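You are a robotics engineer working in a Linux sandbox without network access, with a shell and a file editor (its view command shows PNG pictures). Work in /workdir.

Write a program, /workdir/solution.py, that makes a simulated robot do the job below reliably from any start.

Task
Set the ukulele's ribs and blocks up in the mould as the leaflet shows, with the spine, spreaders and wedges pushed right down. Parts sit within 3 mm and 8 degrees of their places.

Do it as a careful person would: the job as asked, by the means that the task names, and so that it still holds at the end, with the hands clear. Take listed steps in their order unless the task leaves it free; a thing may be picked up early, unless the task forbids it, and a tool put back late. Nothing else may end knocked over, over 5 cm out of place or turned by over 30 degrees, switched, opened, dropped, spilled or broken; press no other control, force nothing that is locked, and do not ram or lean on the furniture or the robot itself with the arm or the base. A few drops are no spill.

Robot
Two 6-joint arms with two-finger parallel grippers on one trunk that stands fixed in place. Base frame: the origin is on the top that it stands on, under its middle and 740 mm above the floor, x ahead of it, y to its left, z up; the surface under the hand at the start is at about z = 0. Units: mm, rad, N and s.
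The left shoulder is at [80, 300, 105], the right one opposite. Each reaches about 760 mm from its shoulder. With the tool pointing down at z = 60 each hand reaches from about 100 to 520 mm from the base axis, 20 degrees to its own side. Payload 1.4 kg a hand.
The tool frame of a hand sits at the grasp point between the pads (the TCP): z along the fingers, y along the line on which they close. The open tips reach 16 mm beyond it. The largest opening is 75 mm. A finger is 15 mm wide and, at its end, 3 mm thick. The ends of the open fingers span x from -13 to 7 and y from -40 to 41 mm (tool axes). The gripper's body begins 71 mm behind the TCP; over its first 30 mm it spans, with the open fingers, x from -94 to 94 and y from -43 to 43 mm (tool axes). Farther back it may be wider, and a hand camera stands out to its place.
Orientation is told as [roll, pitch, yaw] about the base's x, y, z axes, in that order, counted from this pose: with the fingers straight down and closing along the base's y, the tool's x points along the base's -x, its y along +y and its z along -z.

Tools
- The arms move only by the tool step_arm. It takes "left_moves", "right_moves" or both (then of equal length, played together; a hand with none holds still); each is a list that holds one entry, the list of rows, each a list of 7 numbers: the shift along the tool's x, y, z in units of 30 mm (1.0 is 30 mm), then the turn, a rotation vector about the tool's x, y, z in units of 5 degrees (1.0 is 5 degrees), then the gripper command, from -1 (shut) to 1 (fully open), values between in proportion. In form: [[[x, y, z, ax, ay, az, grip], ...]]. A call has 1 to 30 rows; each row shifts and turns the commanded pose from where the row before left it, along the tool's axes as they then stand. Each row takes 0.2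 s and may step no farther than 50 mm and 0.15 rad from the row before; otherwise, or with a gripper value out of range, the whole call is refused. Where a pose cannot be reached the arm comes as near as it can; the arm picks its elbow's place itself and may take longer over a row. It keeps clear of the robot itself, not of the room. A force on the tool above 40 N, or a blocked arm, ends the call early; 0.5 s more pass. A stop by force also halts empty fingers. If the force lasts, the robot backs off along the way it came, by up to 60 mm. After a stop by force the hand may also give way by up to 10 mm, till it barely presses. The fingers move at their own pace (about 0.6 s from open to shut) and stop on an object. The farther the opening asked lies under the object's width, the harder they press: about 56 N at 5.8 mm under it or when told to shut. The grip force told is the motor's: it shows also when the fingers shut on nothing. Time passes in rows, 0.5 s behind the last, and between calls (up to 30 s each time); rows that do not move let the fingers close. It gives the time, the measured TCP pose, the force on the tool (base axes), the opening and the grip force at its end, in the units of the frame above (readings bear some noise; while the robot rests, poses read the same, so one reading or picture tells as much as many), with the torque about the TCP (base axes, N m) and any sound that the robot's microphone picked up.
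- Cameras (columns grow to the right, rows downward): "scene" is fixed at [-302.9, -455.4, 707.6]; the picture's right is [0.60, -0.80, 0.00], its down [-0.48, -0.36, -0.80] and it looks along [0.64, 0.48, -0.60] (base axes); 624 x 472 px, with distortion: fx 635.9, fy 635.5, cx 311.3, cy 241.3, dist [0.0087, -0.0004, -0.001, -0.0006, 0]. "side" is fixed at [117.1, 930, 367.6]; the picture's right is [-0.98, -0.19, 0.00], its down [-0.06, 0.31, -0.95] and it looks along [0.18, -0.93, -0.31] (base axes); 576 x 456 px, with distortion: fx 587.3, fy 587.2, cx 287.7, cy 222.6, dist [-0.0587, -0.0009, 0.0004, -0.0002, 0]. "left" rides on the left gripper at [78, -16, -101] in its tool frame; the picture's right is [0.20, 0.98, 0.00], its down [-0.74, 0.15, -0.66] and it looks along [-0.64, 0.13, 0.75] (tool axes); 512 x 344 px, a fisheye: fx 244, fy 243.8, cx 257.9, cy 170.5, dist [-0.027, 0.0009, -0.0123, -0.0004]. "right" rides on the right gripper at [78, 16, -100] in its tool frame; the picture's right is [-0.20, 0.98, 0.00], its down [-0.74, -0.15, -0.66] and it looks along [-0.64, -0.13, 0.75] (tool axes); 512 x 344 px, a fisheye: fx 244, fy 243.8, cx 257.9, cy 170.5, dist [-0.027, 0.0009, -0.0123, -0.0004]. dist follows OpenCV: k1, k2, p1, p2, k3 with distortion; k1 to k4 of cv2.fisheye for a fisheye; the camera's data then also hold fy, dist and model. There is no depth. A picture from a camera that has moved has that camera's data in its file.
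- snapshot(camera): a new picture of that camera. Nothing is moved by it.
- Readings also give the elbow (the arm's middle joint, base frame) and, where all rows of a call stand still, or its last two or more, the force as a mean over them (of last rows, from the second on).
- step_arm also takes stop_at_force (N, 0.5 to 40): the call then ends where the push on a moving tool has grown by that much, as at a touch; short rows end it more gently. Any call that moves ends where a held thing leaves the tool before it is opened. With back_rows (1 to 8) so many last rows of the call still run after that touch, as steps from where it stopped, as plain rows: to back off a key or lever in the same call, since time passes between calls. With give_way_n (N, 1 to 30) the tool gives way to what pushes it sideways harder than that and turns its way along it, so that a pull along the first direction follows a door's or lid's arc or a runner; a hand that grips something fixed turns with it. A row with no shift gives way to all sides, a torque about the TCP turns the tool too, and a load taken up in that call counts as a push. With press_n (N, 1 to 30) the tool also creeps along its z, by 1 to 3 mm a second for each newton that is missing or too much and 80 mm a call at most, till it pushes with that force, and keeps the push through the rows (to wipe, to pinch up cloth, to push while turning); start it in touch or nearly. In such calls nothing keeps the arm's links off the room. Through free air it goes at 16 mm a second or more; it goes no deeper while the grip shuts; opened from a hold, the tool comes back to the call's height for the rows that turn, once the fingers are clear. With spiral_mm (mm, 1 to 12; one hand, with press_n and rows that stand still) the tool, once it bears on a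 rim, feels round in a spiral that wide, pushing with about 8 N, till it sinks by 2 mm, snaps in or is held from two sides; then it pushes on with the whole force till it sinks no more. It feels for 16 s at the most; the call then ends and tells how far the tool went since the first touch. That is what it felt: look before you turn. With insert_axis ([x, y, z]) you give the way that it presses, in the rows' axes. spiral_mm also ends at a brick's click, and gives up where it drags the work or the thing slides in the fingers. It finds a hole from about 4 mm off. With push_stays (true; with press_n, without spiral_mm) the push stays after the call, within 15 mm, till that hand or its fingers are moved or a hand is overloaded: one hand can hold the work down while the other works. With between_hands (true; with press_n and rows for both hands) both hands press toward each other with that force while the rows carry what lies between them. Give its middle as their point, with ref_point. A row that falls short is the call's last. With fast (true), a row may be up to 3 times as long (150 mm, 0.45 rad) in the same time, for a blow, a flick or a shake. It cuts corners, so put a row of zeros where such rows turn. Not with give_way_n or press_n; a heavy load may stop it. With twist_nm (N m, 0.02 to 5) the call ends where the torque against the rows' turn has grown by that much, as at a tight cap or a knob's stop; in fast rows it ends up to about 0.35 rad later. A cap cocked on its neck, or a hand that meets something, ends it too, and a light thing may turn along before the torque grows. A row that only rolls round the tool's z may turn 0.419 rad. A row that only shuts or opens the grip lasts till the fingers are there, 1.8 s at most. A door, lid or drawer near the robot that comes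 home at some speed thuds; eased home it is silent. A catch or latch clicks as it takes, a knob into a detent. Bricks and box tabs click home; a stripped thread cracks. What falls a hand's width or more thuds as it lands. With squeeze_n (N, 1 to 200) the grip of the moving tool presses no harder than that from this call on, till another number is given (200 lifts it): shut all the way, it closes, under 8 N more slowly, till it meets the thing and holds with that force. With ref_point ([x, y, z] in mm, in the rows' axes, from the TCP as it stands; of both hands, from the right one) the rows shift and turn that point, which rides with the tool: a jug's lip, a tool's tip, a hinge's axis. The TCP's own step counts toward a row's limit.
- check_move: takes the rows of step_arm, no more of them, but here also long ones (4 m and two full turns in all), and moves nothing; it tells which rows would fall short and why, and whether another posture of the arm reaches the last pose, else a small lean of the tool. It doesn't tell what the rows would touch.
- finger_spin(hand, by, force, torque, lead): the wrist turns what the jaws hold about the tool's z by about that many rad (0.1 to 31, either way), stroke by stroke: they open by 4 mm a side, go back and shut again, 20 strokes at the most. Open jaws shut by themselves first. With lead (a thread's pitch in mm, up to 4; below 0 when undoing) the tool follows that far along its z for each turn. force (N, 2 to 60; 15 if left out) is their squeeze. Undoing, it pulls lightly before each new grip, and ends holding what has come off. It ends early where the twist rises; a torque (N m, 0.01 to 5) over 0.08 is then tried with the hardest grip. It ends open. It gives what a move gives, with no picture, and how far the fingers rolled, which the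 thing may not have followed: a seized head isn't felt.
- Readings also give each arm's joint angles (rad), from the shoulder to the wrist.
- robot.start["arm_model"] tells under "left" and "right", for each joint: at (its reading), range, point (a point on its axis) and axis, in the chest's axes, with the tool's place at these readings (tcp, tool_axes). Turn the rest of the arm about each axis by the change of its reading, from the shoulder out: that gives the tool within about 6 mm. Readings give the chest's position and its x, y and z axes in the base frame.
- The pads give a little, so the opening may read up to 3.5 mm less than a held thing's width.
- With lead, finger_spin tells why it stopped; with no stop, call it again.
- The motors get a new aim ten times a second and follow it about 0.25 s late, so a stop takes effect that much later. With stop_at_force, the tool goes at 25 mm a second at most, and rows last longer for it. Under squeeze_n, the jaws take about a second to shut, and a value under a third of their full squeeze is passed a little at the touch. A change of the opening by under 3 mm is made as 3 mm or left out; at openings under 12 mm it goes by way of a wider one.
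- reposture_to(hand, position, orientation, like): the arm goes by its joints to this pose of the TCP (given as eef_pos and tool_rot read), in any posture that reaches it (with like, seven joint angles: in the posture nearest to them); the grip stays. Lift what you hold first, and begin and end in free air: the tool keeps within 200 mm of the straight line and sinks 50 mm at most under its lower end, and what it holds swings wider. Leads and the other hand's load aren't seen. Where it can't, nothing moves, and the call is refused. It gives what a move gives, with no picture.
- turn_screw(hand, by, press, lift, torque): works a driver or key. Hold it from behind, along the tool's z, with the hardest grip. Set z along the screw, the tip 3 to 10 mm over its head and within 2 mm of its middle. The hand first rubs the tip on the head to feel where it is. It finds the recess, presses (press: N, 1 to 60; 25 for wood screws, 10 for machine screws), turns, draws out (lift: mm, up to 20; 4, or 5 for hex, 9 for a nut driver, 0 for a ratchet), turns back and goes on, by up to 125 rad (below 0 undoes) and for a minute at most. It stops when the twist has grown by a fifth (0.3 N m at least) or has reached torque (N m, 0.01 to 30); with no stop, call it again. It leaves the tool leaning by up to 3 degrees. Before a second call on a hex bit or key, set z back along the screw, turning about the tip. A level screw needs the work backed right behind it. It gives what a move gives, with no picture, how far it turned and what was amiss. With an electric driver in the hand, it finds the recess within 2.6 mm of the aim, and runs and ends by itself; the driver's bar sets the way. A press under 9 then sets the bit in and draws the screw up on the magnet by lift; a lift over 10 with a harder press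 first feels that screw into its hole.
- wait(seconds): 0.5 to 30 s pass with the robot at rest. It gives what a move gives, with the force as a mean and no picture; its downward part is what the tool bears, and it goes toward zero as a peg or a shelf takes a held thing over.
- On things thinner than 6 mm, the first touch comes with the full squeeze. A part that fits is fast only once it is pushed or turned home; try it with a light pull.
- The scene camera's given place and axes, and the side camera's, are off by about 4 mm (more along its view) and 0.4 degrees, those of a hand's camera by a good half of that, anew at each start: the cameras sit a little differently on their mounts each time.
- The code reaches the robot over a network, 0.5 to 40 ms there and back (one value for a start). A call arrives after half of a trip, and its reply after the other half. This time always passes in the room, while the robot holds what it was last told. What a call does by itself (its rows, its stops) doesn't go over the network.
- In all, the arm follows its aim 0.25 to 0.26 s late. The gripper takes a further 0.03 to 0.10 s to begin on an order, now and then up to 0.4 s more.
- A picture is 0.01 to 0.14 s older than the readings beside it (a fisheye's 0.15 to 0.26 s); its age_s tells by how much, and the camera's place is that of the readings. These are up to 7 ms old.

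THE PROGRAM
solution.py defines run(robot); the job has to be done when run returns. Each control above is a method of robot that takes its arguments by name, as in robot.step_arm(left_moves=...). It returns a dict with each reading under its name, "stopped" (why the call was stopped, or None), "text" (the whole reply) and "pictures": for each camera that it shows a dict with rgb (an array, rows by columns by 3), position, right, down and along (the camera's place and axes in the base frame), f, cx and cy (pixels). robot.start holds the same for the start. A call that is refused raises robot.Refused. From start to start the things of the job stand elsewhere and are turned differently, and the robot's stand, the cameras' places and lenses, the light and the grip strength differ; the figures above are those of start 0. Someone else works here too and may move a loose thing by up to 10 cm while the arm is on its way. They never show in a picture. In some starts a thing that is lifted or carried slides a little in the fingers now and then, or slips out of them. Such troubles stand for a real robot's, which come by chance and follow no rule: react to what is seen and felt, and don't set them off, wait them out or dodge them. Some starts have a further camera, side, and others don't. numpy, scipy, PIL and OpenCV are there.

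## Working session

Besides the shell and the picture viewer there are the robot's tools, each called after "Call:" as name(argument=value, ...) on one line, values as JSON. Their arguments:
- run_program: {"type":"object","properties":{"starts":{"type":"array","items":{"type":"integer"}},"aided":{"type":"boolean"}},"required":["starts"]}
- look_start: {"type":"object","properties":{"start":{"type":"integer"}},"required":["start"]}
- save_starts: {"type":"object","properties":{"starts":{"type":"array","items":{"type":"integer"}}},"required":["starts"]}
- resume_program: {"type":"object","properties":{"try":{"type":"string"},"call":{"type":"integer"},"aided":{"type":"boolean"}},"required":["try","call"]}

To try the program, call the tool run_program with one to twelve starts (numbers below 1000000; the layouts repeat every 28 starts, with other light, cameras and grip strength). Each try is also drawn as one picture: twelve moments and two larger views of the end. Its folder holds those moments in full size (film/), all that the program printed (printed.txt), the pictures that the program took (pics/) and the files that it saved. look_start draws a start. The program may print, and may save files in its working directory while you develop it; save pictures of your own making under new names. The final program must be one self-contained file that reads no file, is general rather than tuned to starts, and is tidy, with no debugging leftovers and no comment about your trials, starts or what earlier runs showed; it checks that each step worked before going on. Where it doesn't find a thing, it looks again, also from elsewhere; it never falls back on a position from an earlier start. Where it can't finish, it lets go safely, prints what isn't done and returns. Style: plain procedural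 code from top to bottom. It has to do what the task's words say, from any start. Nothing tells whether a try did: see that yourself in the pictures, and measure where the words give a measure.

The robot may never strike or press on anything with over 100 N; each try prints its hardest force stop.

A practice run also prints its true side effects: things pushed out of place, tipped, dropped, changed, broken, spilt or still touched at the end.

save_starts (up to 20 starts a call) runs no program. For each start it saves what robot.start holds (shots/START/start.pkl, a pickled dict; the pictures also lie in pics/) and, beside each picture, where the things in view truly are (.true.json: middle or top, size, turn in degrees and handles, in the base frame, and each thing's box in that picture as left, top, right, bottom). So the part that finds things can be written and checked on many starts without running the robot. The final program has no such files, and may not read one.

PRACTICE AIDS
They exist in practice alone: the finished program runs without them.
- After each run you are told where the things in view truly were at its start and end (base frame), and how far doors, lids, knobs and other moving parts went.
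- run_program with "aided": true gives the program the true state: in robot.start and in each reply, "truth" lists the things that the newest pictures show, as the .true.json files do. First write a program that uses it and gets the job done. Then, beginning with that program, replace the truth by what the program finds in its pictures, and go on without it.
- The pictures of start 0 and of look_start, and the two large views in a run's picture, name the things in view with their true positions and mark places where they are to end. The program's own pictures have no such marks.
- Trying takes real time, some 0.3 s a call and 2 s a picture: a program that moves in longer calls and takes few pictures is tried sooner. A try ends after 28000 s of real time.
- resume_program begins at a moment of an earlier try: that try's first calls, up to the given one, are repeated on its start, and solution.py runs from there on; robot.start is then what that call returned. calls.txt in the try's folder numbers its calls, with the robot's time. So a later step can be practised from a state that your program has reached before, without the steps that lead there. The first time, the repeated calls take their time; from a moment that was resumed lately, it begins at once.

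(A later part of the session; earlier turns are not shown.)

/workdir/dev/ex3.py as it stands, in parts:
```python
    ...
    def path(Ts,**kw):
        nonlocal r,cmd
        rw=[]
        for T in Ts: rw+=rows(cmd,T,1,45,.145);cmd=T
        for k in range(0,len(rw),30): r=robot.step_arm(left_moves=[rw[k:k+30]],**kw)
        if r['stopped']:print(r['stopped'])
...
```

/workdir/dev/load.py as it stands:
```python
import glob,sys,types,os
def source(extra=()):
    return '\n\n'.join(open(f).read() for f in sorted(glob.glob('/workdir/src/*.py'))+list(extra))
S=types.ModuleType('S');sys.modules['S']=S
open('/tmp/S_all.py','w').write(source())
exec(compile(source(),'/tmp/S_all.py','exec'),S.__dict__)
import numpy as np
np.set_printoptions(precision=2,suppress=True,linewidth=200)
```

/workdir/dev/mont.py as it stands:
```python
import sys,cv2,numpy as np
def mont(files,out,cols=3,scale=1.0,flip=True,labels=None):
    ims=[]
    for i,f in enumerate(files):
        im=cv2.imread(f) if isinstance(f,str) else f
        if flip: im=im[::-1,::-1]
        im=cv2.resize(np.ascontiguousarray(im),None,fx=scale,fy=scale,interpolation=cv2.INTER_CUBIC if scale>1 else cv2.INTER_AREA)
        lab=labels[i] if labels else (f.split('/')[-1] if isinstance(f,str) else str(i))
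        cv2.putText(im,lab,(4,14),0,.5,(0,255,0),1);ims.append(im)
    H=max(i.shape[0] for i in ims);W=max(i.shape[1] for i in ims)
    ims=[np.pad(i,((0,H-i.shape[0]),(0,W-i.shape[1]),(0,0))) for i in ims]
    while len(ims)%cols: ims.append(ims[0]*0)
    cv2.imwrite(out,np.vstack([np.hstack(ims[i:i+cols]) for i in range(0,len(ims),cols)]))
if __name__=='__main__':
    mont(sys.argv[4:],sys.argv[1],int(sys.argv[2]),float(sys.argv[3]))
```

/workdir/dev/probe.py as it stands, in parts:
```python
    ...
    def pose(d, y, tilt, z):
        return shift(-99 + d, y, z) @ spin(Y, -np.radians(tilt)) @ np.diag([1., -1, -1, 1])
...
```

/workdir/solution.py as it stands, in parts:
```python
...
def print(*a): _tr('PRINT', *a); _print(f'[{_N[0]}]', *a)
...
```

```bash
cd /workdir; cat src/70_planning.py src/75_handling.py
```

```text
# ---------------------------------------------------------------------------------------------
# Choosing a hand and a grip
# ---------------------------------------------------------------------------------------------

STANDOFF = 45.0
TILTS = np.radians([0, *np.outer([8, 16, 24, 28, 32, 36, 40, 44], [1, -1]).ravel()])
LEAST_ROOM = 2.0
PAD = 7.0
AWKWARD = 6.0


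def handles(part):
    """Where the part can be taken: a frame on its top with y across it, the width there, the
    depths to which the fingertips may reach, and a cost."""
    length, thickness, height = np.ptp(part.shape.points, axis=0)
    if part.kind == "rib":
        line = rib_line(np.sign(part.goal[Y, 3]), RIB_THICKNESS / 2)
        for k in range(30, 45):
            heading = np.arctan2(*(line[k + 1] - line[k - 1])[::-1])
            yield (shift(*line[k], height) @ spin(Z, heading), RIB_THICKNESS, (14, 12),
                   0.15 * abs(k - 38))
    elif part.kind in ("block", "wedge"):
        across_mould = part.kind == "block"
        for turned, width, span in ((True, length, thickness), (False, thickness, length)):
            for x in (0, -3, 3, *[4 - span / 2, span / 2 - 4] * bool(span > 20)):
                yield (shift(z=height) @ spin(Z, turned * np.pi / 2) @ shift(x), width,
                       (34, 28, 22, 16, 11), 3 * (turned != across_mould) + 0.1 * abs(x))
    else:
        for x in (0, -12, 12, -23, 23, -30, 30) if part.kind == "spreader" else (-4, -12, -20, -30):
            yield shift(x, 0, height), thickness, (26, 22, 18, 14, 11), 0.04 * abs(x)


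def grips(part):
    """The tool's poses in the part's frame that keep it off the hand's body and camera, with
    their widths and costs."""
    options = [(top @ turn @ DOWN @ shift(z=depth - PAD) @ spin(Y, tilt) @ shift(z=PAD - FINGERTIP),
                width, cost + 4 * tilt ** 2 + 25 / depth)
               for top, width, depths, cost in handles(part)
               for turn in (np.eye(4), HALF_TURN) for tilt in TILTS for depth in depths]
    holds, widths, costs = (np.array(column) for column in zip(*options))
    in_hand = apply(inverse(holds), part.shape.points[::4])
    free = np.all([(in_hand @ planes[:, :3].T + planes[:, 3]).max(-1).min(-1) > LEAST_ROOM
                   for _, planes in hand_hulls(0)[-2:]], 0)
    return holds[free], widths[free], costs[free]


def backed_off(tools, distance, sidling=False):
    """The tool poses drawn straight up. Close to its own foot an arm cannot do that, and has to
    sidle: it draws a tilted tool mostly sideways, and turns it upright on the way."""
    if not sidling:
        return shift(z=distance) @ tools
    away = unit(-tools[..., :3, Z] * [1, 1, 0]) * 0.8 + [0, 0, 0.45]
    righting = -0.0045 * np.sign(tools[..., Z, X])
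    return frame(np.eye(3), distance * away) @ tools @ spin(Y, distance * righting)


def way_in(tool, distance, sidling=False):
    """Poses on the tool's way to this pose from a distance."""
    return np.array([backed_off(tool, d, sidling) for d in (distance, distance / 2, 14, 6, 0)])


def awkwardness(arm, tools, distance, sidling=False):
    """A cost for working at these tool poses and backing off; infinite if out of reach."""
    joints = joints_for(arm, np.stack([tools, backed_off(tools, distance, sidling)]))
    room = joint_room(arm, joints).min(0)
    stretch = np.nan_to_num(joints[..., 2]).min(0)
    from_body = body_room(arm, joints).min(0)
    cost = (10 * np.maximum(0, 0.15 - room) + 3 * np.maximum(0, 0.8 - stretch)
            + 0.08 * np.maximum(0, LIKELY_FREE - from_body))
    return np.where((room > 0.03) & (from_body > -10), cost, np.inf)


def taking_costs(job, arm, part, source, holds):
    """The awkwardness of taking the part at source by each hold, and whether to sidle."""
    tools, lift = source @ holds, rise_to_clear(job, part, source)
    straight, sidling = awkwardness(arm, tools, lift), awkwardness(arm, tools, lift, True) + 2
    sidling[(np.abs(tools[..., Z, X]) < 0.2) | (lift > STANDOFF) | (part.kind == "wedge")] = np.inf
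    return np.minimum(straight, sidling), sidling < straight


def room_along(points, tools, opening):
    """The hand's least clearance at these poses."""
    return min(clearance(points, tool, opening, enough=8.0) for tool in tools)


def tightness(room):
    return np.inf if room < LEAST_ROOM else 0.06 * max(0, 6 - room) ** 2


def rise_to_clear(job, part, pose):
    """How far the part has to be above this pose to be clear of the mould and all in it."""
    outline = cKDTree(apply(pose, part.shape.points)[:, :2])
    around = np.vstack([apply(thing.pose, thing.shape.skin) for thing in assembly(job)])
    near = outline.query(around[:, :2], distance_upper_bound=15)[0] < 15
    return max(STANDOFF, around[near, Z].max(initial=0) + 10 - pose[Z, 3])


def plan_carry(job, part, source, targets):
    """The cheapest way for one hand to take the part at source and set it down at a target."""
    holds, widths, costs = grips(part)
    lift, rise = (rise_to_clear(job, part, pose) for pose in (source, targets[0]))
    options = []
    for arm in job.arms:
        taking, sidling = taking_costs(job, arm, part, source, holds)
        for target in targets:
            total = costs + taking + awkwardness(arm, target @ holds, rise)
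            options += [SimpleNamespace(arm=arm, hold=holds[k], width=widths[k], cost=total[k],
                                        sidling=sidling[k], source=source, target=target)
                        for k in np.flatnonzero(np.isfinite(total))]
    points = {arm.name: obstacles(job, arm, [part]) for arm in job.arms}
    best, least = None, np.inf
    for plan in sorted(options, key=lambda plan: plan.cost):
        if plan.cost >= least:
            break
        near, load = points[plan.arm.name], (part.shape, inverse(plan.hold))
        taking = way_in(source @ plan.hold, lift, plan.sidling)
        placing = way_in(plan.target @ plan.hold, rise)
        plan.cost += tightness(min(room_along(near, placing, plan.width + gap) for gap in (8, 0)))
        if plan.cost >= least or plan.sidling and clearance(near, taking[0], plan.width, load) < 6:
            continue
        plan.cost, plan.opening = min(
            (plan.cost + tightness(room_along(near, taking, plan.width + gap)) + 0.05 * (20 - gap),
             plan.width + gap) for gap in (20, 14, 9))
        for tools in (taking, placing):
            plan.cost += crampedness(job, plan.arm, tools) if plan.cost < least else 0.0
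        if plan.cost < least:
            best, least = plan, plan.cost
    return best


def goal_poses(part):
    return [part.goal, part.goal @ HALF_TURN][:1 + part.reversible]


def free_spots(job, part):
    """Poses in which the part could stand on the table, well clear of all else."""
    x, y, yaw = job.chance.uniform([-280, -290, -np.pi], [130, 290, np.pi], (3000, 3)).T
    spots = (shift(x, y) @ spin(Z, yaw))[x > job.arms[0].base[X, 3] + 130]
    points = np.vstack([obstacles(job, arm, [part]) for arm in job.arms])
    standing = cKDTree(points[points[:, Z] < ABOVE_PARTS, :2])
    outlines = apply(spots, part.shape.points[::12])[..., :2]
    return spots[standing.query(outlines, distance_upper_bound=25)[0].min(1) > 25][:250]


def resting_place(job, arm):
    """A free spot at which the hand can stand up what it holds."""
    spots, hold = free_spots(job, arm.held), inverse(arm.in_hand)
    costs = awkwardness(arm, spots @ hold, STANDOFF)
    points = obstacles(job, arm)
    for spot in spots[np.argsort(costs)[:np.isfinite(costs).sum()]]:
        tools = way_in(spot @ hold, STANDOFF)
        if room_along(points, tools, arm.opening + 9) > 6 and crampedness(job, arm, tools) == 0:
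            return spot
    raise Setback("there is no free place to put it down")


def stopovers(job, part):
    """Free spots, the likeliest to suit both a first and a second carry first."""
    spots = free_spots(job, part)
    holds, _, costs = (column[::4] for column in grips(part))
    first, second = np.full((2, len(spots)), np.inf)
    for arm in job.arms:
        there = costs + awkwardness(arm, spots[:, None] @ holds, STANDOFF)
        taking = taking_costs(job, arm, part, part.pose, holds)[0]
        first = np.minimum(first, (there + taking).min(1))
        for goal in goal_poses(part):
            second = np.minimum(second, (there + awkwardness(arm, goal @ holds, 70.0)).min(1))
    return spots[np.argsort(first + second)]


def relays(job, part):
    """Plans for carrying the part to a stopover, each with the cost of the carry on from there."""
    for spot in stopovers(job, part)[:12]:
        second = plan_carry(job, part, spot, goal_poses(part))
        first = second and plan_carry(job, part, part.pose, [spot])
        if first:
            first.cost += second.cost + 1
            yield first


def plan_move(job, part):
    """Plan the part's next carry: to its goal or, where no one grip suits both ends of the
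    way, to a place on the table."""
    direct = plan_carry(job, part, part.pose, goal_poses(part))
    plans = [direct] if direct else []
    if part.kind != "wedge" and not (direct and direct.cost < AWKWARD):
        plans += itertools.islice(relays(job, part), 3)
    if not plans:
        raise Setback("no hand can take it and reach its place")
    return min(plans, key=lambda plan: plan.cost)
# ---------------------------------------------------------------------------------------------
# Taking, carrying and letting go
# ---------------------------------------------------------------------------------------------

FRESH_GRIP = np.array([2.0, 0.4, 0.8, 0.006, 0.005, 0.04])
FIRM_GRIP = np.array([0.3, 0.2, 0.3, 0.002, 0.002, 0.003])
SLIPPED_GRIP = np.array([4.0, 0.4, 5.0, 0.008, 0.08, 0.02])
JUST_LET_GO = np.array([2.0, 2.0, 2.0, 0.02, 0.02, 0.02])
PAD_GIVE = 0.9


def set_fingers(job, arm, opening):
    arm.grip = grip_value(opening)
    send(job, arm, [present_command(arm)] * 3)


def back_off(job, arm, distance, sidling=False):
    glide(job, arm, backed_off(where_is(arm), distance, sidling), 6.0)


def approach(job, part, plan):
    """Bring the open fingers round the part, looking on the way."""
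    def aim(distance):
        return backed_off(part.pose @ plan.hold, distance, plan.sidling)

    arm = plan.arm
    take_turn(job, arm)
    arm.grip = grip_value(plan.opening)
    above = joints_for(arm, aim(rise_to_clear(job, part, part.pose)))
    for joints in (raised(arm, above), above):
        if np.abs(joints - arm.joints).max() > 0.05:
            travel(job, arm, joints)
            check_places(job, look(job, arm))
    glide(job, arm, aim(STANDOFF - 15))
    found = fit_widely(look(job, arm), part.shape, part.pose, NEAR_LAST_SEEN, part.pose,
                       blockers(job, part))
    if found.quality < 0.3:
        lose(part)
        raise Setback("it is not under the hand")
    part.pose = found.pose
    if room_along(obstacles(job, arm, [part]), way_in(aim(0), 20, plan.sidling), plan.opening) < 0:
        raise Setback("there is no room for the fingers")
    glide(job, arm, aim(STANDOFF - 22), 4.0)
    for tolerance in (4, 7):
        glide(job, arm, aim(0), 4.0)
        if norm((where_is(arm) - aim(0))[:3, 3]) < tolerance:
            return
    raise Setback("the fingers did not get round it")


def take(job, part, plan):
    """Grip the part, measure how it lies in the hand while it still stands, and lift it."""
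    arm = plan.arm
    approach(job, part, plan)
    set_fingers(job, arm, 0.0)
    too_wide = arm.opening + PAD_GIVE - plan.width
    if not -1.3 < too_wide < (1.0 if part.kind == "wedge" else 2.0):
        crosswise = part.kind == "wedge" and min(WEDGE) - 3 < arm.opening < max(WEDGE)
        set_fingers(job, arm, plan.opening)
        if crosswise:
            part.pose = part.pose @ spin(Z, np.pi / 2)
        else:
            lose(part)
        raise Setback("the fingers did not close on it as they should")
    off = untwist(inverse(part.pose @ plan.hold) @ where_is(arm)) * [1, 0, 1, 0, 1, 0]
    arm.held, arm.in_hand = part, inverse(plan.hold @ twist(off))
    view = look(job, arm, touching=True)
    found = fit_widely(view, part.shape, part.pose, FRESH_GRIP, view.tool, blockers(job, part))
    part.pose, arm.in_hand = found.pose, inverse(view.tool) @ found.pose
    back_off(job, arm, rise_to_clear(job, part, part.pose), plan.sidling)
    watch(job, arm)


def watch(job, arm, touching=False):
    """Look where the held part is, and notice if it has slid in the fingers."""
    part, view = arm.held, look(job, arm, touching)
    if arm.opening < 0.4:
        raise Setback("it has slipped out of the fingers")
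    hiding = blockers(job, part)
    firm = fit([view], part.shape, part.pose, FIRM_GRIP, view.tool, hiding, (1.0, 0.8))
    slid = fit_widely(view, part.shape, part.pose, SLIPPED_GRIP, view.tool, hiding, 0.45)
    if slid.count > 30 and slid.quality > max(firm.quality + 0.1, 0.4):
        part.pose, arm.in_hand = slid.pose, inverse(view.tool) @ slid.pose


def bring_to(job, arm, pose):
    """Move the held part straight to a pose."""
    glide(job, arm, pose @ inverse(arm.in_hand), 4.0)


def displacement(pose, goal, point):
    """The shift and turn, in the mould's axes, of the point of a part that goal puts at point."""
    return untwist(shift(*-point) @ pose @ inverse(goal) @ shift(*point))


def steer(job, arm, pose, point, tolerance):
    """Bring the held part to a pose, until the camera shows this point of it in its place."""
    for _ in range(4):
        bring_to(job, arm, pose)
        watch(job, arm)
        off = displacement(arm.held.pose, pose, point)
        if np.abs(off[:2]).max() < tolerance and abs(off[Z]) < 3:
            break


def push(job, arm, start, end, force, point):
    """Lead the held part from one pose to another while it pushes at a point with a force."""
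    poses = np.vstack([[start] * 3, between(start, end, 3.0)])
    path = joints_for(arm, poses @ inverse(arm.trim @ arm.in_hand))
    follow(job, arm, path, deflection(arm, path[-1], force, point))
    arm.held.pose = where_is(arm) @ arm.in_hand


def carry_over(job, arm, target):
    part = arm.held
    hover = shift(z=rise_to_clear(job, part, target)) @ target
    travel(job, arm, joints_for(arm, hover @ inverse(arm.in_hand)))
    watch(job, arm)


def let_go(job, arm):
    """Open the fingers and draw them up; give the part's pose as it then shows."""
    part, arm.held = arm.held, None
    set_fingers(job, arm, arm.opening + 9)
    back_off(job, arm, STANDOFF)
    return fit_widely(look(job, arm), part.shape, part.pose, JUST_LET_GO, part.pose,
                      blockers(job, part))


def put_down(job, arm, spot):
    """Stand the held part on the table."""
    part = arm.held
    carry_over(job, arm, spot)
    steer(job, arm, shift(z=8) @ spot, spot[:3, 3], 3.0)
    push(job, arm, shift(z=8) @ spot, shift(z=-1) @ spot, (0, 0, -2), spot[:3, 3])
    part.pose = upright(part.pose, spot[Z, 3])
    found = let_go(job, arm)
    part.pose = upright(found.pose, spot[Z, 3])
    if found.quality < 0.3:
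        lose(part)
```

```bash
cd /workdir; cat src/80_seating.py src/90_job.py
```

```text
# ---------------------------------------------------------------------------------------------
# Seating a part
#
# The fits are closer than the arm can aim. So a part meets a narrow opening leaning and a little
# aside, dips its lowest corner in, is pushed sideways against the walls, and is then set upright.
# ---------------------------------------------------------------------------------------------

RIB_TOP = MOULD_FLOOR + RIB_HEIGHT
SPINE_TOP = GROOVE_FLOOR + SPINE[Z]
PLACE_TOLERANCE = np.array([2.9, 2.9, 2.3, 0.1, 0.1, 0.1])
DISTURBED = np.array([6.0, 6.0, 5.0, 0.04, 0.04, 0.04])
SECOND_TRIES = 1.2 * np.array([(0, 0), (0, 1), (0, -1), (1, 1), (-1, -1), (0, 0)])
PRESS = 12.0


def new_gate(rim, corner, aside=(0, 0), lean=(0, 0), pushes=(), tolerance=1.0, feeler=None,
             depth=2.0):
    """A rim that the part's corner has to pass by some depth: how far aside and with what roll
    and pitch it comes, the forces (each with its point) that it is then pushed with, and one
    that keeps it against a wall on the way down."""
    return SimpleNamespace(rise=rim - corner[Z], corner=np.array(corner), aside=np.array(aside),
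                           lean=np.radians(lean), pushes=pushes, tolerance=tolerance,
                           feeler=feeler, depth=depth)


def gates(job, part):
    """The rims that the part meets on its way down, from the top."""
    x, y, z = middle = part.goal[:3, 3]
    length, thickness, _ = np.ptp(part.shape.points, axis=0)
    side, out = np.sign(y), np.sign(x)
    if part.kind == "rib":
        tail, waist = (-length / 2, 0, z), (0, 30 * side, MOULD_TOP)
        if len(assembly(job)) == 1:
            return [new_gate(MOULD_TOP, tail, (1.5, -3 * side), (0, -2), [((-2, 0), waist)])]
        return [new_gate(RIB_TOP, tail, (2.2, 4 * side), (4 * side, -2), tolerance=1.5),
                new_gate(MOULD_TOP, tail, (2.2, 2.2 * side), (4 * side, -2),
                         [((-2, 0), tail), ((-2, -2 * side), waist)])]
    if part.kind == "block":
        corner = (x - out * thickness / 2, -length / 2, z)
        return [new_gate(RIB_TOP, corner, (-5 * out, 2), (3, -6 * out), tolerance=2.5),
                new_gate(MOULD_FLOOR, corner, (-0.5 * out, 2.5), (3, -6 * out),
                         [((-2.5 * out, -2.5), corner)], 1.3, (1.2 * out, 0, -1.5))]
    if part.kind == "spine":
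        edge = -thickness / 2
        return [new_gate(MOULD_FLOOR, (x - length / 2, edge, z), (2.5, 2.5), (7, -0.5),
                         [((0, -2), (-40, edge, z)), ((-3, -3), (0, edge, z))], 1.2)]
    if part.kind == "spreader":
        bar = z + SPREADER_NOTCH[1]
        end, edge = (x, -length / 2, bar), (x - thickness / 2, 0, bar)
        return [new_gate(RIB_TOP, middle, tolerance=1.2, depth=4.0),
                new_gate(RIB_TOP, end, (0, 1.0), (np.degrees(7 / length), 0), [((0, -2), end)], 2.0,
                         (0, 1.2, -0.5)),
                new_gate(SPINE_TOP, edge, (1.8, 0), (0, -7), [((-2, 0), edge)], 1.3)]
    corner = (x, -thickness / 2, z)
    return [new_gate(GROOVE_FLOOR + BLOCK_HEIGHT, middle, (-4 * out, 0), tolerance=2.5),
            new_gate(SPINE_TOP, corner, (0.5 * out, 2), (6, -3 * out), tolerance=1.5,
                     feeler=(1.2 * out, 0, -0.5)),
            new_gate(MOULD_FLOOR, corner, (0, 2.2), (11, 0), [((0, -3), corner)], 1.5)]


def leaning(goal, gate, aside, rise):
    turn = spin(X, gate.lean[0]) @ spin(Y, gate.lean[1])
    return shift(*aside, rise) @ shift(*gate.corner) @ turn @ shift(*-gate.corner) @ goal


def pass_gate(job, arm, goal, gate, aside, vigour):
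    """Try once to take the held part past a rim; say whether it went."""
    def corner_rise():
        watch(job, arm, touching=True)
        return displacement(arm.held.pose, goal, gate.corner)[Z]

    low = max(gate.rise - gate.depth - 4, 0.0)
    above, below = (leaning(goal, gate, aside, rise) for rise in (gate.rise + 3.5, low))
    steer(job, arm, above, gate.corner + [*aside, gate.rise], gate.tolerance)
    if gate.feeler:
        push(job, arm, above, below, gate.feeler, gate.corner)
    else:
        bring_to(job, arm, below)
    rise = corner_rise()
    if not gate.pushes:
        return rise < gate.rise - gate.depth
    if rise > gate.rise - 0.5:
        push(job, arm, below, below, (0, 0, -2), gate.corner)
        rise = corner_rise()
    eased, dipped = (leaning(goal, gate, (0, 0), z) for z in (max(rise - 1, low), low))
    for force, point in gate.pushes:
        sideways = vigour * np.array(force)
        push(job, arm, eased, eased, (*sideways, -0.7), point)
    push(job, arm, eased, dipped, (*sideways, -1.5), point)
    push(job, arm, dipped, shift(z=low) @ goal, (*0.7 * sideways, -3), point)
    rise = corner_rise()
    off = displacement(arm.held.pose, goal, goal[:3, 3])
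    return (rise < gate.rise - gate.depth and off[Z] < max(low - 2.5, 3)
            and np.abs(off[:2][sideways != 0]).max() < 5)


def in_place(pose, goal, allowance=1.0):
    return (np.abs(displacement(pose, goal, goal[:3, 3])) < allowance * PLACE_TOLERANCE).all()


def seat(job, arm, goal):
    """Take the held part down past each rim, and press it home."""
    part, middle = arm.held, goal[:3, 3]
    for gate in gates(job, part):
        for count, offset in enumerate(SECOND_TRIES):
            if pass_gate(job, arm, goal, gate, gate.aside + offset, 1 + count / 4):
                break
            rise = displacement(part.pose, goal, gate.corner)[Z]
            back_off(job, arm, max(gate.rise + 7 - rise, 4))
        else:
            raise Setback("it does not go into its place")
    push(job, arm, shift(z=part.pose[Z, 3] - middle[Z]) @ goal, goal, (0, 0, -3), middle)
    outward = 5 * np.sign(middle[Y])
    for press in (PRESS, 2 * PRESS):
        push(job, arm, goal, goal, (0, outward, -press / (1 + abs(outward) / 2)), middle)
        push(job, arm, goal, goal, (0, 0, -1), middle)
        watch(job, arm, touching=True)
        if in_place(part.pose, goal):
            return
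    if not in_place(shift(z=-4) @ part.pose, goal):
        raise Setback("it does not go right down")


def check_seated(job, arm, part, goal, found):
    """Confirm, from other places if need be, that the part stands where it was set. The more
    views it takes, the harder it is to measure, and the more is allowed for that."""
    views, hiding = [], blockers(job, part)
    while not (found.quality > 0.38 and in_place(found.pose, goal, 1 + 0.13 * len(views))):
        if len(views) == 3:
            part.pose, part.seated = found.pose, False
            if found.quality < 0.42:
                lose(part)
            raise Setback(f"the {part.name} is not in its place")
        views.append(look_at(job, arm, apply(goal, part.shape.points[::10]), earlier=views))
        astray = fit_widely(views[-1], part.shape, goal, DISTURBED, goal, hiding)
        fits = [fit(views, part.shape, pose, JUST_LET_GO, blockers=hiding)
                for pose in (goal, found.pose, astray.pose)]
        found = max(fits, key=lambda each: each.quality + 0.08 * in_place(each.pose, goal))
    part.pose, part.seated = upright(found.pose, goal[Z, 3]), True


def over_mould(place):
    return place is not None and (np.abs(place[:2]) < MOULD_HALF).all()


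def check_assembly(job):
    """Look whether all that was set or let go in the mould is in its place."""
    arm = min(job.arms, key=lambda arm: arm.parked)
    parts = [part for part in job.parts if part is not arm.held
             and over_mould(part.last_place if part.pose is None else part.pose[:3, 3])]
    if parts:
        view = look_at(job, arm, np.vstack([apply(p.goal, p.shape.points[::25]) for p in parts]))
        for part in parts:
            found = fit_widely(view, part.shape, part.goal, DISTURBED, part.goal,
                               blockers(job, part))
            check_seated(job, arm, part, part.goal, found)
# ---------------------------------------------------------------------------------------------
# The job
# ---------------------------------------------------------------------------------------------

ATTEMPTS = 8


def empty_hands(job):
    for arm in job.arms:
        if arm.held is not None:
            put_down(job, arm, resting_place(job, arm))


def advance(job, part):
    """Take the part, unless a hand has it already, and bring it to its place or a stopover."""
    if not any(arm.held is part for arm in job.arms):
        empty_hands(job)
        if part.pose is None:
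            find_again(job, part)
        part.plan = plan_move(job, part)
        take(job, part, part.plan)
    arm, target = part.plan.arm, part.plan.target
    if over_mould(target[:3, 3]):
        carry_over(job, arm, target)
        seat(job, arm, target)
        check_seated(job, arm, part, target, let_go(job, arm))
    else:
        put_down(job, arm, target)


def recover(job):
    """Get the hand clear after a setback. What it holds is put down to be gripped anew, except
    a wedge, which hardly stands by itself."""
    arm = min(job.arms, key=lambda arm: arm.parked)
    part = arm.held
    if part is not None:
        part.pose = where_is(arm) @ arm.in_hand
        if arm.opening < 0.4 or "left the tool" in str(job.reply["stopped"]):
            arm.held = None
            lose(part)
    if arm.held is not None:
        back_off(job, arm, max(rise_to_clear(job, part, part.pose) - STANDOFF / 2, 10))
        if part.kind != "wedge":
            empty_hands(job)
    elif where_is(arm)[Z, 3] < ABOVE_PARTS + FINGERTIP:
        back_off(job, arm, 30)


def assemble(job):
    """Set the parts up in their order, going back to any that turns out to have left its place."""
    while loose := [part for part in job.parts if not part.seated]:
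        part = loose[0]
        if part.attempts == ATTEMPTS:
            raise Setback(f"the {part.name} could not be set in its place")
        part.attempts += 1
        try:
            advance(job, part)
            if len(loose) == 1 and part.seated:
                check_assembly(job)
        except Setback as setback:
            print(f"Trouble while setting the {part.name}: {setback}.")
            for remedy in (recover, check_assembly):
                with contextlib.suppress(Setback):
                    remedy(job)


def withdraw(job):
    """Set down whatever is still held, and park both hands."""
    with contextlib.suppress(Setback):
        empty_hands(job)
    for arm in job.arms:
        with contextlib.suppress(Setback):
            park(job, arm)


def run(robot):
    job = new_job(robot)
    try:
        set_out(job)
        find_missing(job, survey(job, 5))
        assemble(job)
    except Setback as setback:
        print(f"Stopping: {setback}.")
    withdraw(job)
    undone = [part.name for part in job.parts if not part.seated]
    print("Not done: " + ", ".join(undone) if undone else "All parts are in their places.")
```

```bash
cd /workdir; sed -n 60,110p src/60_looking.py; ls dev; cat dev/build.py dev/tail*.py dev/full.py 2>/dev/null | head -260
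```

```text
        arm.held.pose = tool @ arm.in_hand


def look(job, arm, touching=False):
    """Take a picture with the hand. An arm that is touching something bends, and learns nothing."""
    view = new_view(snapshot(job, arm.name), None)
    view.joints, view.slack, view.trim, view.touching = arm.joints, arm.slack, arm.trim, touching
    view.robot = robot_faces(job)
    mask_gripper(view, arm.mount, arm.opening)
    anchor(job, arm, view)
    if view.fixed and not touching:
        arm.trim = inverse(tool_pose(arm, arm.joints, arm.slack)) @ view.tool
    return view


def lookouts(arm):
    """Many postures with the hand well above the parts and looking down."""
    chance = np.random.default_rng(1)
    joints = chance.uniform([-2.9, -0.9, 0.3, 0, -0.5, -2], [2.9, 1.3, 2.7, 0, 0.5, 2], (120000, 6))
    joints[:, 3] = np.pi - chance.uniform(-0.2, 0.8, len(joints)) - joints[:, 1] - joints[:, 2]
    joints = joints[(joint_room(arm, joints) > 0.08) & (body_room(arm, joints) > SURELY_FREE)]
    height = apply(links(arm, joints)[-1], np.array([[0, 0, FINGERTIP], [100, 0, -75]]))[..., Z]
    return joints[(height.min(1) > SAFE_HEIGHT + 15) & (height[:, 0] < 300)]


def view_worth(arm, cameras, points):
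    """How well each camera pose shows each point, from 0 to 1."""
    rays = points - cameras[:, None, :3, 3]
    usable = cv2.erode(arm.eye.usable, np.ones((25, 25), np.uint8))
    shown = at_pixels(usable, to_pixels(arm.eye.lens, rays @ cameras[:, :3, :3]))
    distance = norm(rays, axis=-1)
    steep = np.clip((-rays[..., Z] / distance - 0.35) / 0.3, 0, 1)
    return shown * steep * np.minimum(1, 230 / distance) ** 1.5


def look_at(job, arm, points, weights=1.0, earlier=()):
    """Look at the points from where they show best, apart from the earlier views."""
    take_turn(job, arm)
    cameras = tool_pose(arm, arm.lookouts) @ arm.mount
    near = norm(cameras[:, None, :2, 3] - points[::4, :2], axis=-1).min(1) < 300
    joints, cameras = arm.lookouts[near][:5000], cameras[near][:5000]
    worth = (view_worth(arm, cameras, points) * weights).sum(1)
    for view in earlier:
        worth *= 1 - 0.8 * np.exp(-(norm(cameras[:, :3, 3] - view.pose[:3, 3], axis=1) / 110) ** 2)
    worth /= 1 + 0.03 * np.abs(joints - arm.joints).sum(1)
    if arm.held is None:
        arm.grip = -1.0
    in_the_way = obstacles(job, arm)
    free = (k for k in np.argsort(-worth)[:400]
            if worth[k] > 0 and clearance(in_the_way, cameras[k] @ inverse(arm.mount), 30) >= FAR)
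    for k in itertools.islice(free, 5):
__pycache__
ba0.py
ba2.pkl
base0.py
build.py
bundle.py
cam0.py
cand.pkl
ed.py
edge0.py
ex10.py
ex11.py
ex12.py
ex13.py
ex14.py
ex2.py
ex3.py
ex4.py
ex5.py
ex6.py
ex7.py
ex8.py
ex9.py
exlib.py
full.py
gstat.py
kin0.py
load.py
mont.py
mould0.py
parts0.py
probe.py
reach2.pkl
reach_s.pkl
resume.txt
show.py
src_036
src_044
src_051
summ.py
t1.py
t10.py
t11.py
t12.py
t13.py
t2.py
t20.py
t21.py
t22.py
t23.py
t24.py
t25.py
t26.py
t27.py
t3.py
t30.py
t31.py
t4.py
t40.py
t41.py
t42.py
t43.py
t5.py
t50.py
t51.py
t52.py
t53.py
t54.py
t55.py
t6.py
t7.py
t8.py
t9.py
tail.py
import sys,glob
s='\n\n'.join(open(f).read() for f in sorted(glob.glob('/workdir/src/*.py'))+['/workdir/dev/'+a+'.py' for a in sys.argv[1:]])
compile(s,'solution.py','exec');open('/workdir/solution.py','w').write(s);print(len(s.split('\n')),'lines')
import builtins,dis,types
ns={};exec(compile(s,'solution.py','exec'),ns)
def walk(c):
    for i in dis.get_instructions(c):
        if i.opname=='LOAD_GLOBAL' and i.argval not in ns and not hasattr(builtins,i.argval):print('UNDEFINED',i.argval,'in',c.co_name)
    for k in c.co_consts:
        if isinstance(k,types.CodeType):walk(k)
walk(compile(s,'solution.py','exec'))
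for f in sorted(glob.glob('/workdir/src/*.py')):
    for n,l in enumerate(open(f)):
        if len(l)>101:print('LONG',f[13:],n+1)
# ---- development tail: logging and checkpoints (never part of the final program) ----
import pickle as _pk, time as _time, os as _os, sys as _sys, glob as _glob, traceback as _tb
np.set_printoptions(precision=2, suppress=True, linewidth=200)
_L = dict(views=[], moves=[], notes=[]); _N = [0]; _J = [None]
def _six(T):
    v = untwist(T); return np.r_[v[:3], np.degrees(v[3:])]
class _Robot:
    def __init__(s, r): s._r = r; s.start = r.start; s.Refused = r.Refused; s.truth = r.start.get('truth')
    def __getattr__(s, k):
        f = getattr(s._r, k)
        def g(**kw):
            out = f(**kw); _N[0] += 1
            if 'truth' in out: s.truth = out['truth']
            if out.get('stopped'): print(f'   [{_N[0]}] STOP', out['stopped'][:230])
            if 'sound' in out.get('text', '') or 'microphone' in out.get('text', ''): print(f'   [{_N[0]}] SOUND', [l for l in out['text'].split('\n') if 'sound' in l or 'microphone' in l])
            if k == 'step_arm' and 'out of reach' in out.get('text', ''): print(f'   [{_N[0]}] REACH', [l for l in out['text'].split('\n') if 'out of reach' in l])
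            return out
        return g
def _state(job): return [(t.name, None if t.pose is None else t.pose.copy()) for t in job.things]
_send = send
def send(job, arm, commands):
    q0 = arm.joints; _J[0] = job
    try: return _send(job, arm, commands)
    finally:
      r = job.reply; h = arm.name
      _L['moves'].append(dict(n=_N[0], arm=h, cmd=np.array(commands[-1]), q0=q0, q=arm.joints, F=r[h + '_wrist_force'], M=r[h + '_wrist_torque'], op=arm.opening, t=r['t'], stop=r['stopped'], tool=where_is(arm), rows=len(commands)))
_look = look
def look(job, arm, touching=False):
    pred = where_is(arm); v = _look(job, arm, touching)
    _L['views'].append(dict(n=_N[0], arm=arm.name, lens=v.lens, pose=v.pose, tool=v.tool, pred=pred, mount=arm.mount, opening=arm.opening, fixed=v.fixed, quality=v.quality, count=v.count, things=_state(job), held=arm.held and arm.held.name, in_hand=arm.in_hand, q=arm.joints, slack=arm.slack, truth=job.robot.truth, base=arm.base @ twist(arm.errors[0]), touching=touching, joints=[a.joints for a in job.arms]))
    v.n = _N[0]
    if _VERBOSE: print(f'   [{_N[0]}] look {arm.name} q={v.quality:.2f} n={v.count:.0f} {"fixed" if v.fixed else "FREE"}', _six(inverse(pred) @ v.tool))
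    return v
def _checkpoint(job, tag):
    r = job.robot; job.robot = None
    _pk.dump((job, _N[0]), open(f'ck_{_N[0]:04d}_{tag.replace(" ", "_")}.pkl', 'wb')); job.robot = r
    print(f'== checkpoint call {_N[0]} t={job.reply["t"]} {tag}')
def _match(l, robot):
    d, n = l.split()[:2]
    job = _pk.load(open(_glob.glob(f'/workdir/runs/{d}/ck_{int(n):04d}_*.pkl')[0], 'rb'))[0]
    ok = np.abs(np.subtract(job.reply['left_eef_pos'], robot.start['left_eef_pos'])).max() < 1.5 and np.abs(np.subtract(job.reply['right_eef_pos'], robot.start['right_eef_pos'])).max() < 1.5 and abs(job.reply['t'] - robot.start['t']) < 31
    if ok: _LIMIT[0] = int(l.split()[2]) if len(l.split()) > 2 else 99
    return ok
_LIMIT = [99]
def _resume(robot):
    d, n = [l.split()[:2] for l in open('/workdir/dev/resume.txt') if _match(l, robot)][0]
    job, n = _pk.load(open(_glob.glob(f'/workdir/runs/{d}/ck_{int(n):04d}_*.pkl')[0], 'rb'))
    assert abs(job.reply['t'] - robot.start['t']) < 31, 'wrong checkpoint'
    job.robot = robot; _N[0] = n; return job
def _finish():
    _pk.dump(_L, open('log.pkl', 'wb'))
_VERBOSE = True

def _err(P, ref):
    if (ref[:3, 0] @ P[:3, 0]) < 0: P = P @ HALF_TURN
    return _six(shift(*-ref[:3, 3]) @ P @ inverse(ref) @ shift(*ref[:3, 3]))
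def _fmt(e): return ' '.join(f'{v:5.1f}' for v in e)
def _pos(job, arm, tag, ref=None, probe=False):
    v = look(job, arm); p = arm.held; ref = p.goal if ref is None else ref; e = _err(p.pose, ref); x = ''
    if probe:
        f = fit([v], p.shape, p.pose, SLIPPED_GRIP, v.tool, blockers(job, p)); x = f' | free {_fmt(_err(f.pose, ref))} q{f.quality:.2f} n{f.count:.0f}'
    print(f' [{_N[0]}] {tag:9s}{_fmt(e)} q{v.quality:.2f}{"" if v.fixed else "FREE"} F{np.array(job.reply[arm.name + "_wrist_force"]).round().astype(int)}{x}')
    return e
# ---- dev: whole run with a trace ----
_VERBOSE = False
_T = []
def _tr(*a): _T.append(f'[{_N[0]}] ' + ' '.join(str(x) for x in a))
_print = print
def print(*a): _tr('PRINT', *a); _print(f'[{_N[0]}]', *a)
def _wrap(name, before=None, after=None):
    f = globals()[name]
    def g(*a, **k):
        if before: before(*a, **k)
        r = f(*a, **k)
        if after: after(r, *a, **k)
        return r
    globals()[name] = g
def _F(job, arm): return np.array(job.reply[arm.name + '_wrist_force']).round().astype(int)
def _plan(r, job, part):
    h = (r.target @ r.hold); tilt = np.degrees(np.arccos(-h[2, 2]))
    _tr('PLAN', part.name, r.arm.name, f'cost {r.cost:.1f} tilt {tilt:.0f}{" sidling" * bool(r.sidling)} tcp', r.hold[:3, 3].round(1), 'open', round(r.opening), 'w', round(r.width, 1), 'src', _six(r.source)[[0, 1, 5]].round(), 'tgt', _six(r.target)[[0, 1, 2, 5]].round())
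_wrap('plan_move', after=_plan)
def _watch(r, job, arm, touching=False):
    p = arm.held; v = _L['views'][-1]
    _tr('   watch', _fmt(_err(p.pose, p.goal)), f'q{v["quality"]:.2f}/{v["count"]:.0f}{"" if v["fixed"] else " FREE"} op{arm.opening:.1f}', _F(job, arm), 'ih', _fmt(_six(inverse(_IH[0]) @ arm.in_hand)) if _IH[0] is not None and np.abs(_IH[0] - arm.in_hand).max() > 1e-9 else '')
    if job.robot.truth: _tr('       truth', [(t['name'][:14], t['centre']) for t in (job.robot.truth['things'] if isinstance(job.robot.truth, dict) else job.robot.truth) if p.kind in t['name'] or 'spine' in t['name'] or 'rib' in t['name']])
    _IH[0] = arm.in_hand.copy()
_IH = [None]
def _w0(job, arm, touching=False): _IH[0] = arm.in_hand.copy()
_wrap('watch', _w0, _watch)
_wrap('take', after=lambda r, job, part, plan: _tr('TAKEN', part.name, 'off plan', _fmt(_six(plan.hold @ plan.arm.in_hand)), 'op', plan.arm.opening))
_wrap('pass_gate', lambda job, arm, goal, gate, aside, vigour: _tr('  gate rise', round(gate.rise, 1), 'aside', np.round(aside, 1)), lambda r, *a: _tr('  ->', 'passed' if r else 'FAILED'))
_wrap('let_go', after=lambda r, job, arm: _tr('LETGO', f'q{r.quality:.2f}/{r.count:.0f}', _fmt(_six(r.pose))))
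_wrap('check_seated', after=lambda r, job, arm, part, goal, found: _tr('SEATED', part.name, _fmt(_err(part.pose, goal)), 't', job.reply['t']))
_wrap('find_again', lambda job, thing: _tr('FIND_AGAIN', thing.name))
_wrap('find_missing', after=lambda r, job, *a: _tr('FOUND', [(t.name, None if t.pose is None else (*_six(t.pose)[[0, 1, 5]].round().astype(int).tolist(), round(float(getattr(t, 'likeness', 0)), 2))) for t in job.parts + job.holders if not t.seated]))
def _adv(job, part):
    if part.attempts == 1:
        if _LIMIT[0] == 0: raise SystemError('limit')
        _LIMIT[0] -= 1
    if all(a.held is None for a in job.arms):
        part.attempts -= 1; _checkpoint(job, part.name); part.attempts += 1
_wrap('advance', _adv)
_wrap('check_assembly', lambda job: _tr('CHECK_ASSEMBLY'), lambda r, job: _tr('ASSEMBLY OK'))
_wrap('check_seated', lambda job, arm, part, goal, found: _tr('  check', part.name, f'q{found.quality:.2f}/{found.count:.0f}', _fmt(_err(found.pose, goal))))
def _checkpoint(job, tag):
    r = job.robot; job.robot = None
    _pk.dump((job, _N[0]), open(f'ck_{_N[0]:04d}_{tag.replace(" ", "_")}.pkl', 'wb')); job.robot = r
    _tr('== checkpoint t', job.reply['t'], tag)
_run = run
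def run(robot):
    robot = _Robot(robot); t0 = _time.process_time()
    try:
        if robot.start['t'] > 1:
            job = _resume(robot); _J[0] = job
            for p, q in zip(job.parts, list_parts()): p.shape, p.goal, p.attempts, p.plan = q.shape, q.goal, 0, None
            globals().update(new_job=lambda robot: job, set_out=lambda job: None)
            _f, _s = find_missing, survey
            def s1(*a): globals()['survey'] = _s
            def f1(*a): globals()['find_missing'] = _f
            globals().update(survey=s1, find_missing=f1)
        _run(robot)
    except SystemError:
        pass
    except Exception:
        print(_tb.format_exc())
    finally:
        _print('calls', _N[0], 'cpu', round(_time.process_time() - t0), 't', _J[0].reply['t'])
        open('trace.txt', 'w').write('\n'.join(_T) + '\n'); _finish()
```

```bash
cd /workdir; ls runs/051_start147 runs/051_start147/film | head -80; cat runs/051_start147/printed.txt | tail -30; tail -30 runs/051_start147/calls.txt
```

```text
runs/051_start147:
calls.txt
ck_0051_left_rib.pkl
ck_0081_right_rib.pkl
ck_0118_neck_block.pkl
ck_0158_tail_block.pkl
ck_0296_tail_block.pkl
ck_0331_spine.pkl
ck_0368_long_spreader.pkl
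ck_0411_short_spreader.pkl
ck_0461_medium_spreader.pkl
ck_0479_medium_spreader.pkl
ck_0522_medium_spreader.pkl
ck_0567_medium_spreader.pkl
ck_0612_medium_spreader.pkl
ck_0656_medium_spreader.pkl
ck_0701_medium_spreader.pkl
ck_0746_medium_spreader.pkl
film
film.png
log.pkl
pics
printed.txt
solution.py
trace.txt

runs/051_start147/film:
00_0s.png
01_34s.png
02_80s.png
03_163s.png
04_231s.png
05_331s.png
06_512s.png
07_718s.png
08_939s.png
09_1104s.png
10_1296s.png
11_1479s.png
[473]    [473] STOP stopped in row 9 (left hand): the held thing left the tool; the commanded pose is now the measured one
[473] Trouble while setting the medium spreader: stopped in row 9 (left hand): the held thing left the tool; the commanded pose is now the measured one.
[514] Trouble while setting the medium spreader: the medium spreader was not found.
[559] Trouble while setting the medium spreader: the medium spreader was not found.
[604] Trouble while setting the medium spreader: the medium spreader was not found.
[648] Trouble while setting the medium spreader: the medium spreader was not found.
[693] Trouble while setting the medium spreader: the medium spreader was not found.
[738] Trouble while setting the medium spreader: the medium spreader was not found.
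[783] Trouble while setting the medium spreader: the medium spreader was not found.
[791] Stopping: the medium spreader could not be set in its place.
[793] Not done: medium spreader, neck wedge, tail wedge
calls 793 cpu 194 t 1479.0
764 1398.7 s step_arm
765 1398.7 s snapshot
766 1405.6 s step_arm
767 1407.4 s step_arm
768 1407.4 s snapshot
769 1412.4 s step_arm
770 1412.5 s snapshot
771 1414.4 s step_arm
772 1419.0 s step_arm
773 1419.0 s snapshot
774 1425.6 s step_arm
775 1425.7 s snapshot
776 1430.9 s step_arm
777 1430.9 s snapshot
778 1435.0 s step_arm
779 1435.0 s snapshot
780 1438.7 s step_arm
781 1438.7 s snapshot
782 1444.3 s step_arm
783 1444.4 s snapshot
784 1456.4 s step_arm
785 1456.4 s snapshot
786 1459.2 s step_arm
787 1459.2 s snapshot
788 1462.0 s step_arm
789 1462.1 s snapshot
790 1468.7 s step_arm
791 1468.8 s snapshot
792 1475.7 s step_arm
793 1479.0 s step_arm
```

```bash
cd /workdir; cat dev/ed.py; cat dev/show.py | head -80; python3 - <<'E'
import pickle,sys,numpy as np
sys.path.insert(0,'/workdir')
import solution as S
job,n=pickle.load(open('runs/051_start147/ck_0479_medium_spreader.pkl','rb'))
for a in job.arms: print(a.name,a.foot,a.limits.round(2).tolist(),a.parked)
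for t in job.things: print(t.name, None if t.pose is None else t.pose[:3,3].round(), getattr(t,'last_place',None))
E
ls runs/051_start147/pics | sed -n 150,200p | tr '\n' ' '
```

```text
def sub(p,old,new):
    p='/workdir/src/'+p+('' if p.endswith('.py') else '.py');s=open(p).read();assert s.count(old)==1,(s.count(old),old);open(p,'w').write(s.replace(old,new))
def cut(p,a,b,new):
    p='/workdir/src/'+p+('' if p.endswith('.py') else '.py');s=open(p).read();i=s.index(a);j=s.index(b,i) if b else len(s);open(p,'w').write(s[:i]+new+s[j:])
import load
from S import *
from mont import mont
import pickle,json,glob
def rgb(view):
    return np.clip(view.colours[...,:3]@np.linalg.inv(CHANNELS[:3]).T,0,255).astype(np.uint8)
def draw(view,items,s=2,crop=None,blockers=None,flip=True,mask=False):
    """items: (shape,pose)"""
    im=rgb(view)[...,::-1].copy()
    if mask: im[view.usable==0]=im[view.usable==0]//2+np.array([60,0,60],np.uint8)
    im=cv2.resize(im,None,fx=s,fy=s,interpolation=cv2.INTER_CUBIC)
    B=[apply(T,h.faces) for h,T in items] if blockers is None else blockers
    for h,T in items:
        i=visible_edges(view,h,T,B)
        for u in np.round((project(view,apply(T,h.points[i]))+.5)*s-.5).astype(int): cv2.circle(im,(int(u[0]),int(u[1])),1 if s>2 else 0,(255,255,0),-1)
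    if flip and view.lens['model']=='fisheye': im=im[::-1,::-1]
    if crop: im=im[int(crop[1]*s):int(crop[3]*s),int(crop[0]*s):int(crop[2]*s)]
    return np.ascontiguousarray(im)
def start(s): return pickle.load(open(f'/workdir/shots/{s}/start.pkl','rb'))
def truth(s):
    seen={}
    for f in sorted(glob.glob(f'/workdir/shots/{s%28}/pics/*.true.json')):
        for t in json.load(open(f))['things']: seen[(t['name'],tuple(t['centre']))]=t
    return list(seen.values())
def mouldxy(s):
    w=np.array([t['centre'] for t in truth(s) if 'wedge' in t['name']]).mean(0)
    return np.array([w[0]-65,w[1],0])
def six(T):
    v=untwist(T);return np.r_[v[:3],np.degrees(v[3:])]
import os
def runlog(d): return pickle.load(open(f'/workdir/runs/{d}/log.pkl','rb'))
def logview(d,e,mask=True):
    f=picfiles(d)[e['n']]
    v=new_view(dict(e['lens'],rgb=cv2.imread(f)[...,::-1]),e['pose'])
    if mask:mask_gripper(v,e['mount'],e['opening'])
    v.fixed=e['fixed'];v.n=e['n'];v.tool=e['tool'];return v
@functools.lru_cache(None)
def picfiles(d):
    calls=[l.split() for l in open(f'/workdir/runs/{d}/calls.txt')];n=[int(c[0]) for c in calls if 'snapshot' in c[3]]
    F=sorted((f for f in glob.glob(f'/workdir/runs/{d}/pics/*.png') if int(os.path.basename(f).split('_')[0])>0),key=lambda f:int(os.path.basename(f).split('_')[0]))
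    return dict(zip(n[::-1],F[::-1]))
def surveyviews(d):
    L={e['n']:e for e in runlog(d)['views']};V=[]
    for n,T,f in pickle.load(open(f'/workdir/runs/{d}/views.pkl','rb')):v=logview(d,L[n]);v.pose=T;v.fixed=f;V.append(v)
    return V,dict(L[n]['things'])
def truepose(s,key):
    t=[t for t in truth(s) if key in t['name']][0];c=np.array(t['centre'])-mouldxy(s);return shift(c[0],c[1])@spin(Z,np.radians(t['yaw']))
def grid(ims,cols,out='/workdir/v/a.png'):
    ims=list(ims)+[ims[0]*0]*(-len(ims)%cols);cv2.imwrite(out,np.vstack([np.hstack(ims[i:i+cols]) for i in range(0,len(ims),cols)]))
@functools.lru_cache(None)
def shapes():
    P={p.name:p.shape for p in list_parts()};P.update(mould=mould_shape(),leaflet=leaflet_shape(),holder=block_shape(*HOLDER));P['wedge holder']=P['holder'];return P
def overlay(d,n,s=2,crop=None,only=None):
    e=[e for e in runlog(d)['views'] if e['n']==n][0];v=logview(d,e);H=shapes()
    its=[(H[k],T) for k,T in e['things'] if T is not None];B=[apply(T,h.faces) for h,T in its]
    if only is not None:its=[(H[k],T) for k,T in e['things'] if T is not None and any(o in k for o in only)]
    im=draw(v,its,s,crop,blockers=B);cv2.putText(im,str(n),(5,15),0,.5,(0,255,255),1);return im
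left [ 60.  300.1   0. ] [[-3.02, 2.58], [-1.54, 2.06], [0.03, 3.05], [-1.54, 1.54], [-1.54, 1.54], [-2.06, 2.06]] False
right [  60.  -299.9    0. ] [[-2.58, 3.02], [-1.54, 2.06], [0.03, 3.05], [-1.54, 1.54], [-1.54, 1.54], [-2.06, 2.06]] True
mould [0. 0. 0.] None
leaflet [175.   6.   0.] None
left rib [ 1. 51. 14.] None
right rib [  0. -51.  14.] None
neck block [106.  -3.  10.] None
tail block [-107.   -1.   10.] None
spine [-1. -1. 10.] None
long spreader [-59.   1.  14.] None
short spreader [22. -0. 14.] None
medium spreader None [-182.44  344.39   45.52]
neck wedge [  64. -152.    4.] None
tail wedge [ 65. 152.   4.] None
wedge holder [  65. -152.    0.] None
wedge holder [ 65. 152.   0.] None
325_left.png 327_left.json 327_left.png 329_left.json 329_left.png 331_left.json 331_left.png 336_left.json 336_left.png 338_left.json 338_left.png 340_left.json 340_left.png 342_left.json 342_left.png 344_left.json 344_left.png 346_left.json 346_left.png 348_left.json 348_left.png 350_left.json 350_left.png 355_left.json 355_left.png 359_left.json 359_left.png 362_left.json 362_left.png 366_right.json 366_right.png 368_right.json 368_right.png 370_right.json 370_right.png 374_right.json 374_right.png 376_right.json 376_right.png 378_right.json 378_right.png 380_right.json 380_right.png 383_right.json 383_right.png 385_right.json 385_right.png 387_right.json 387_right.png 389_right.json 389_right.png 
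```

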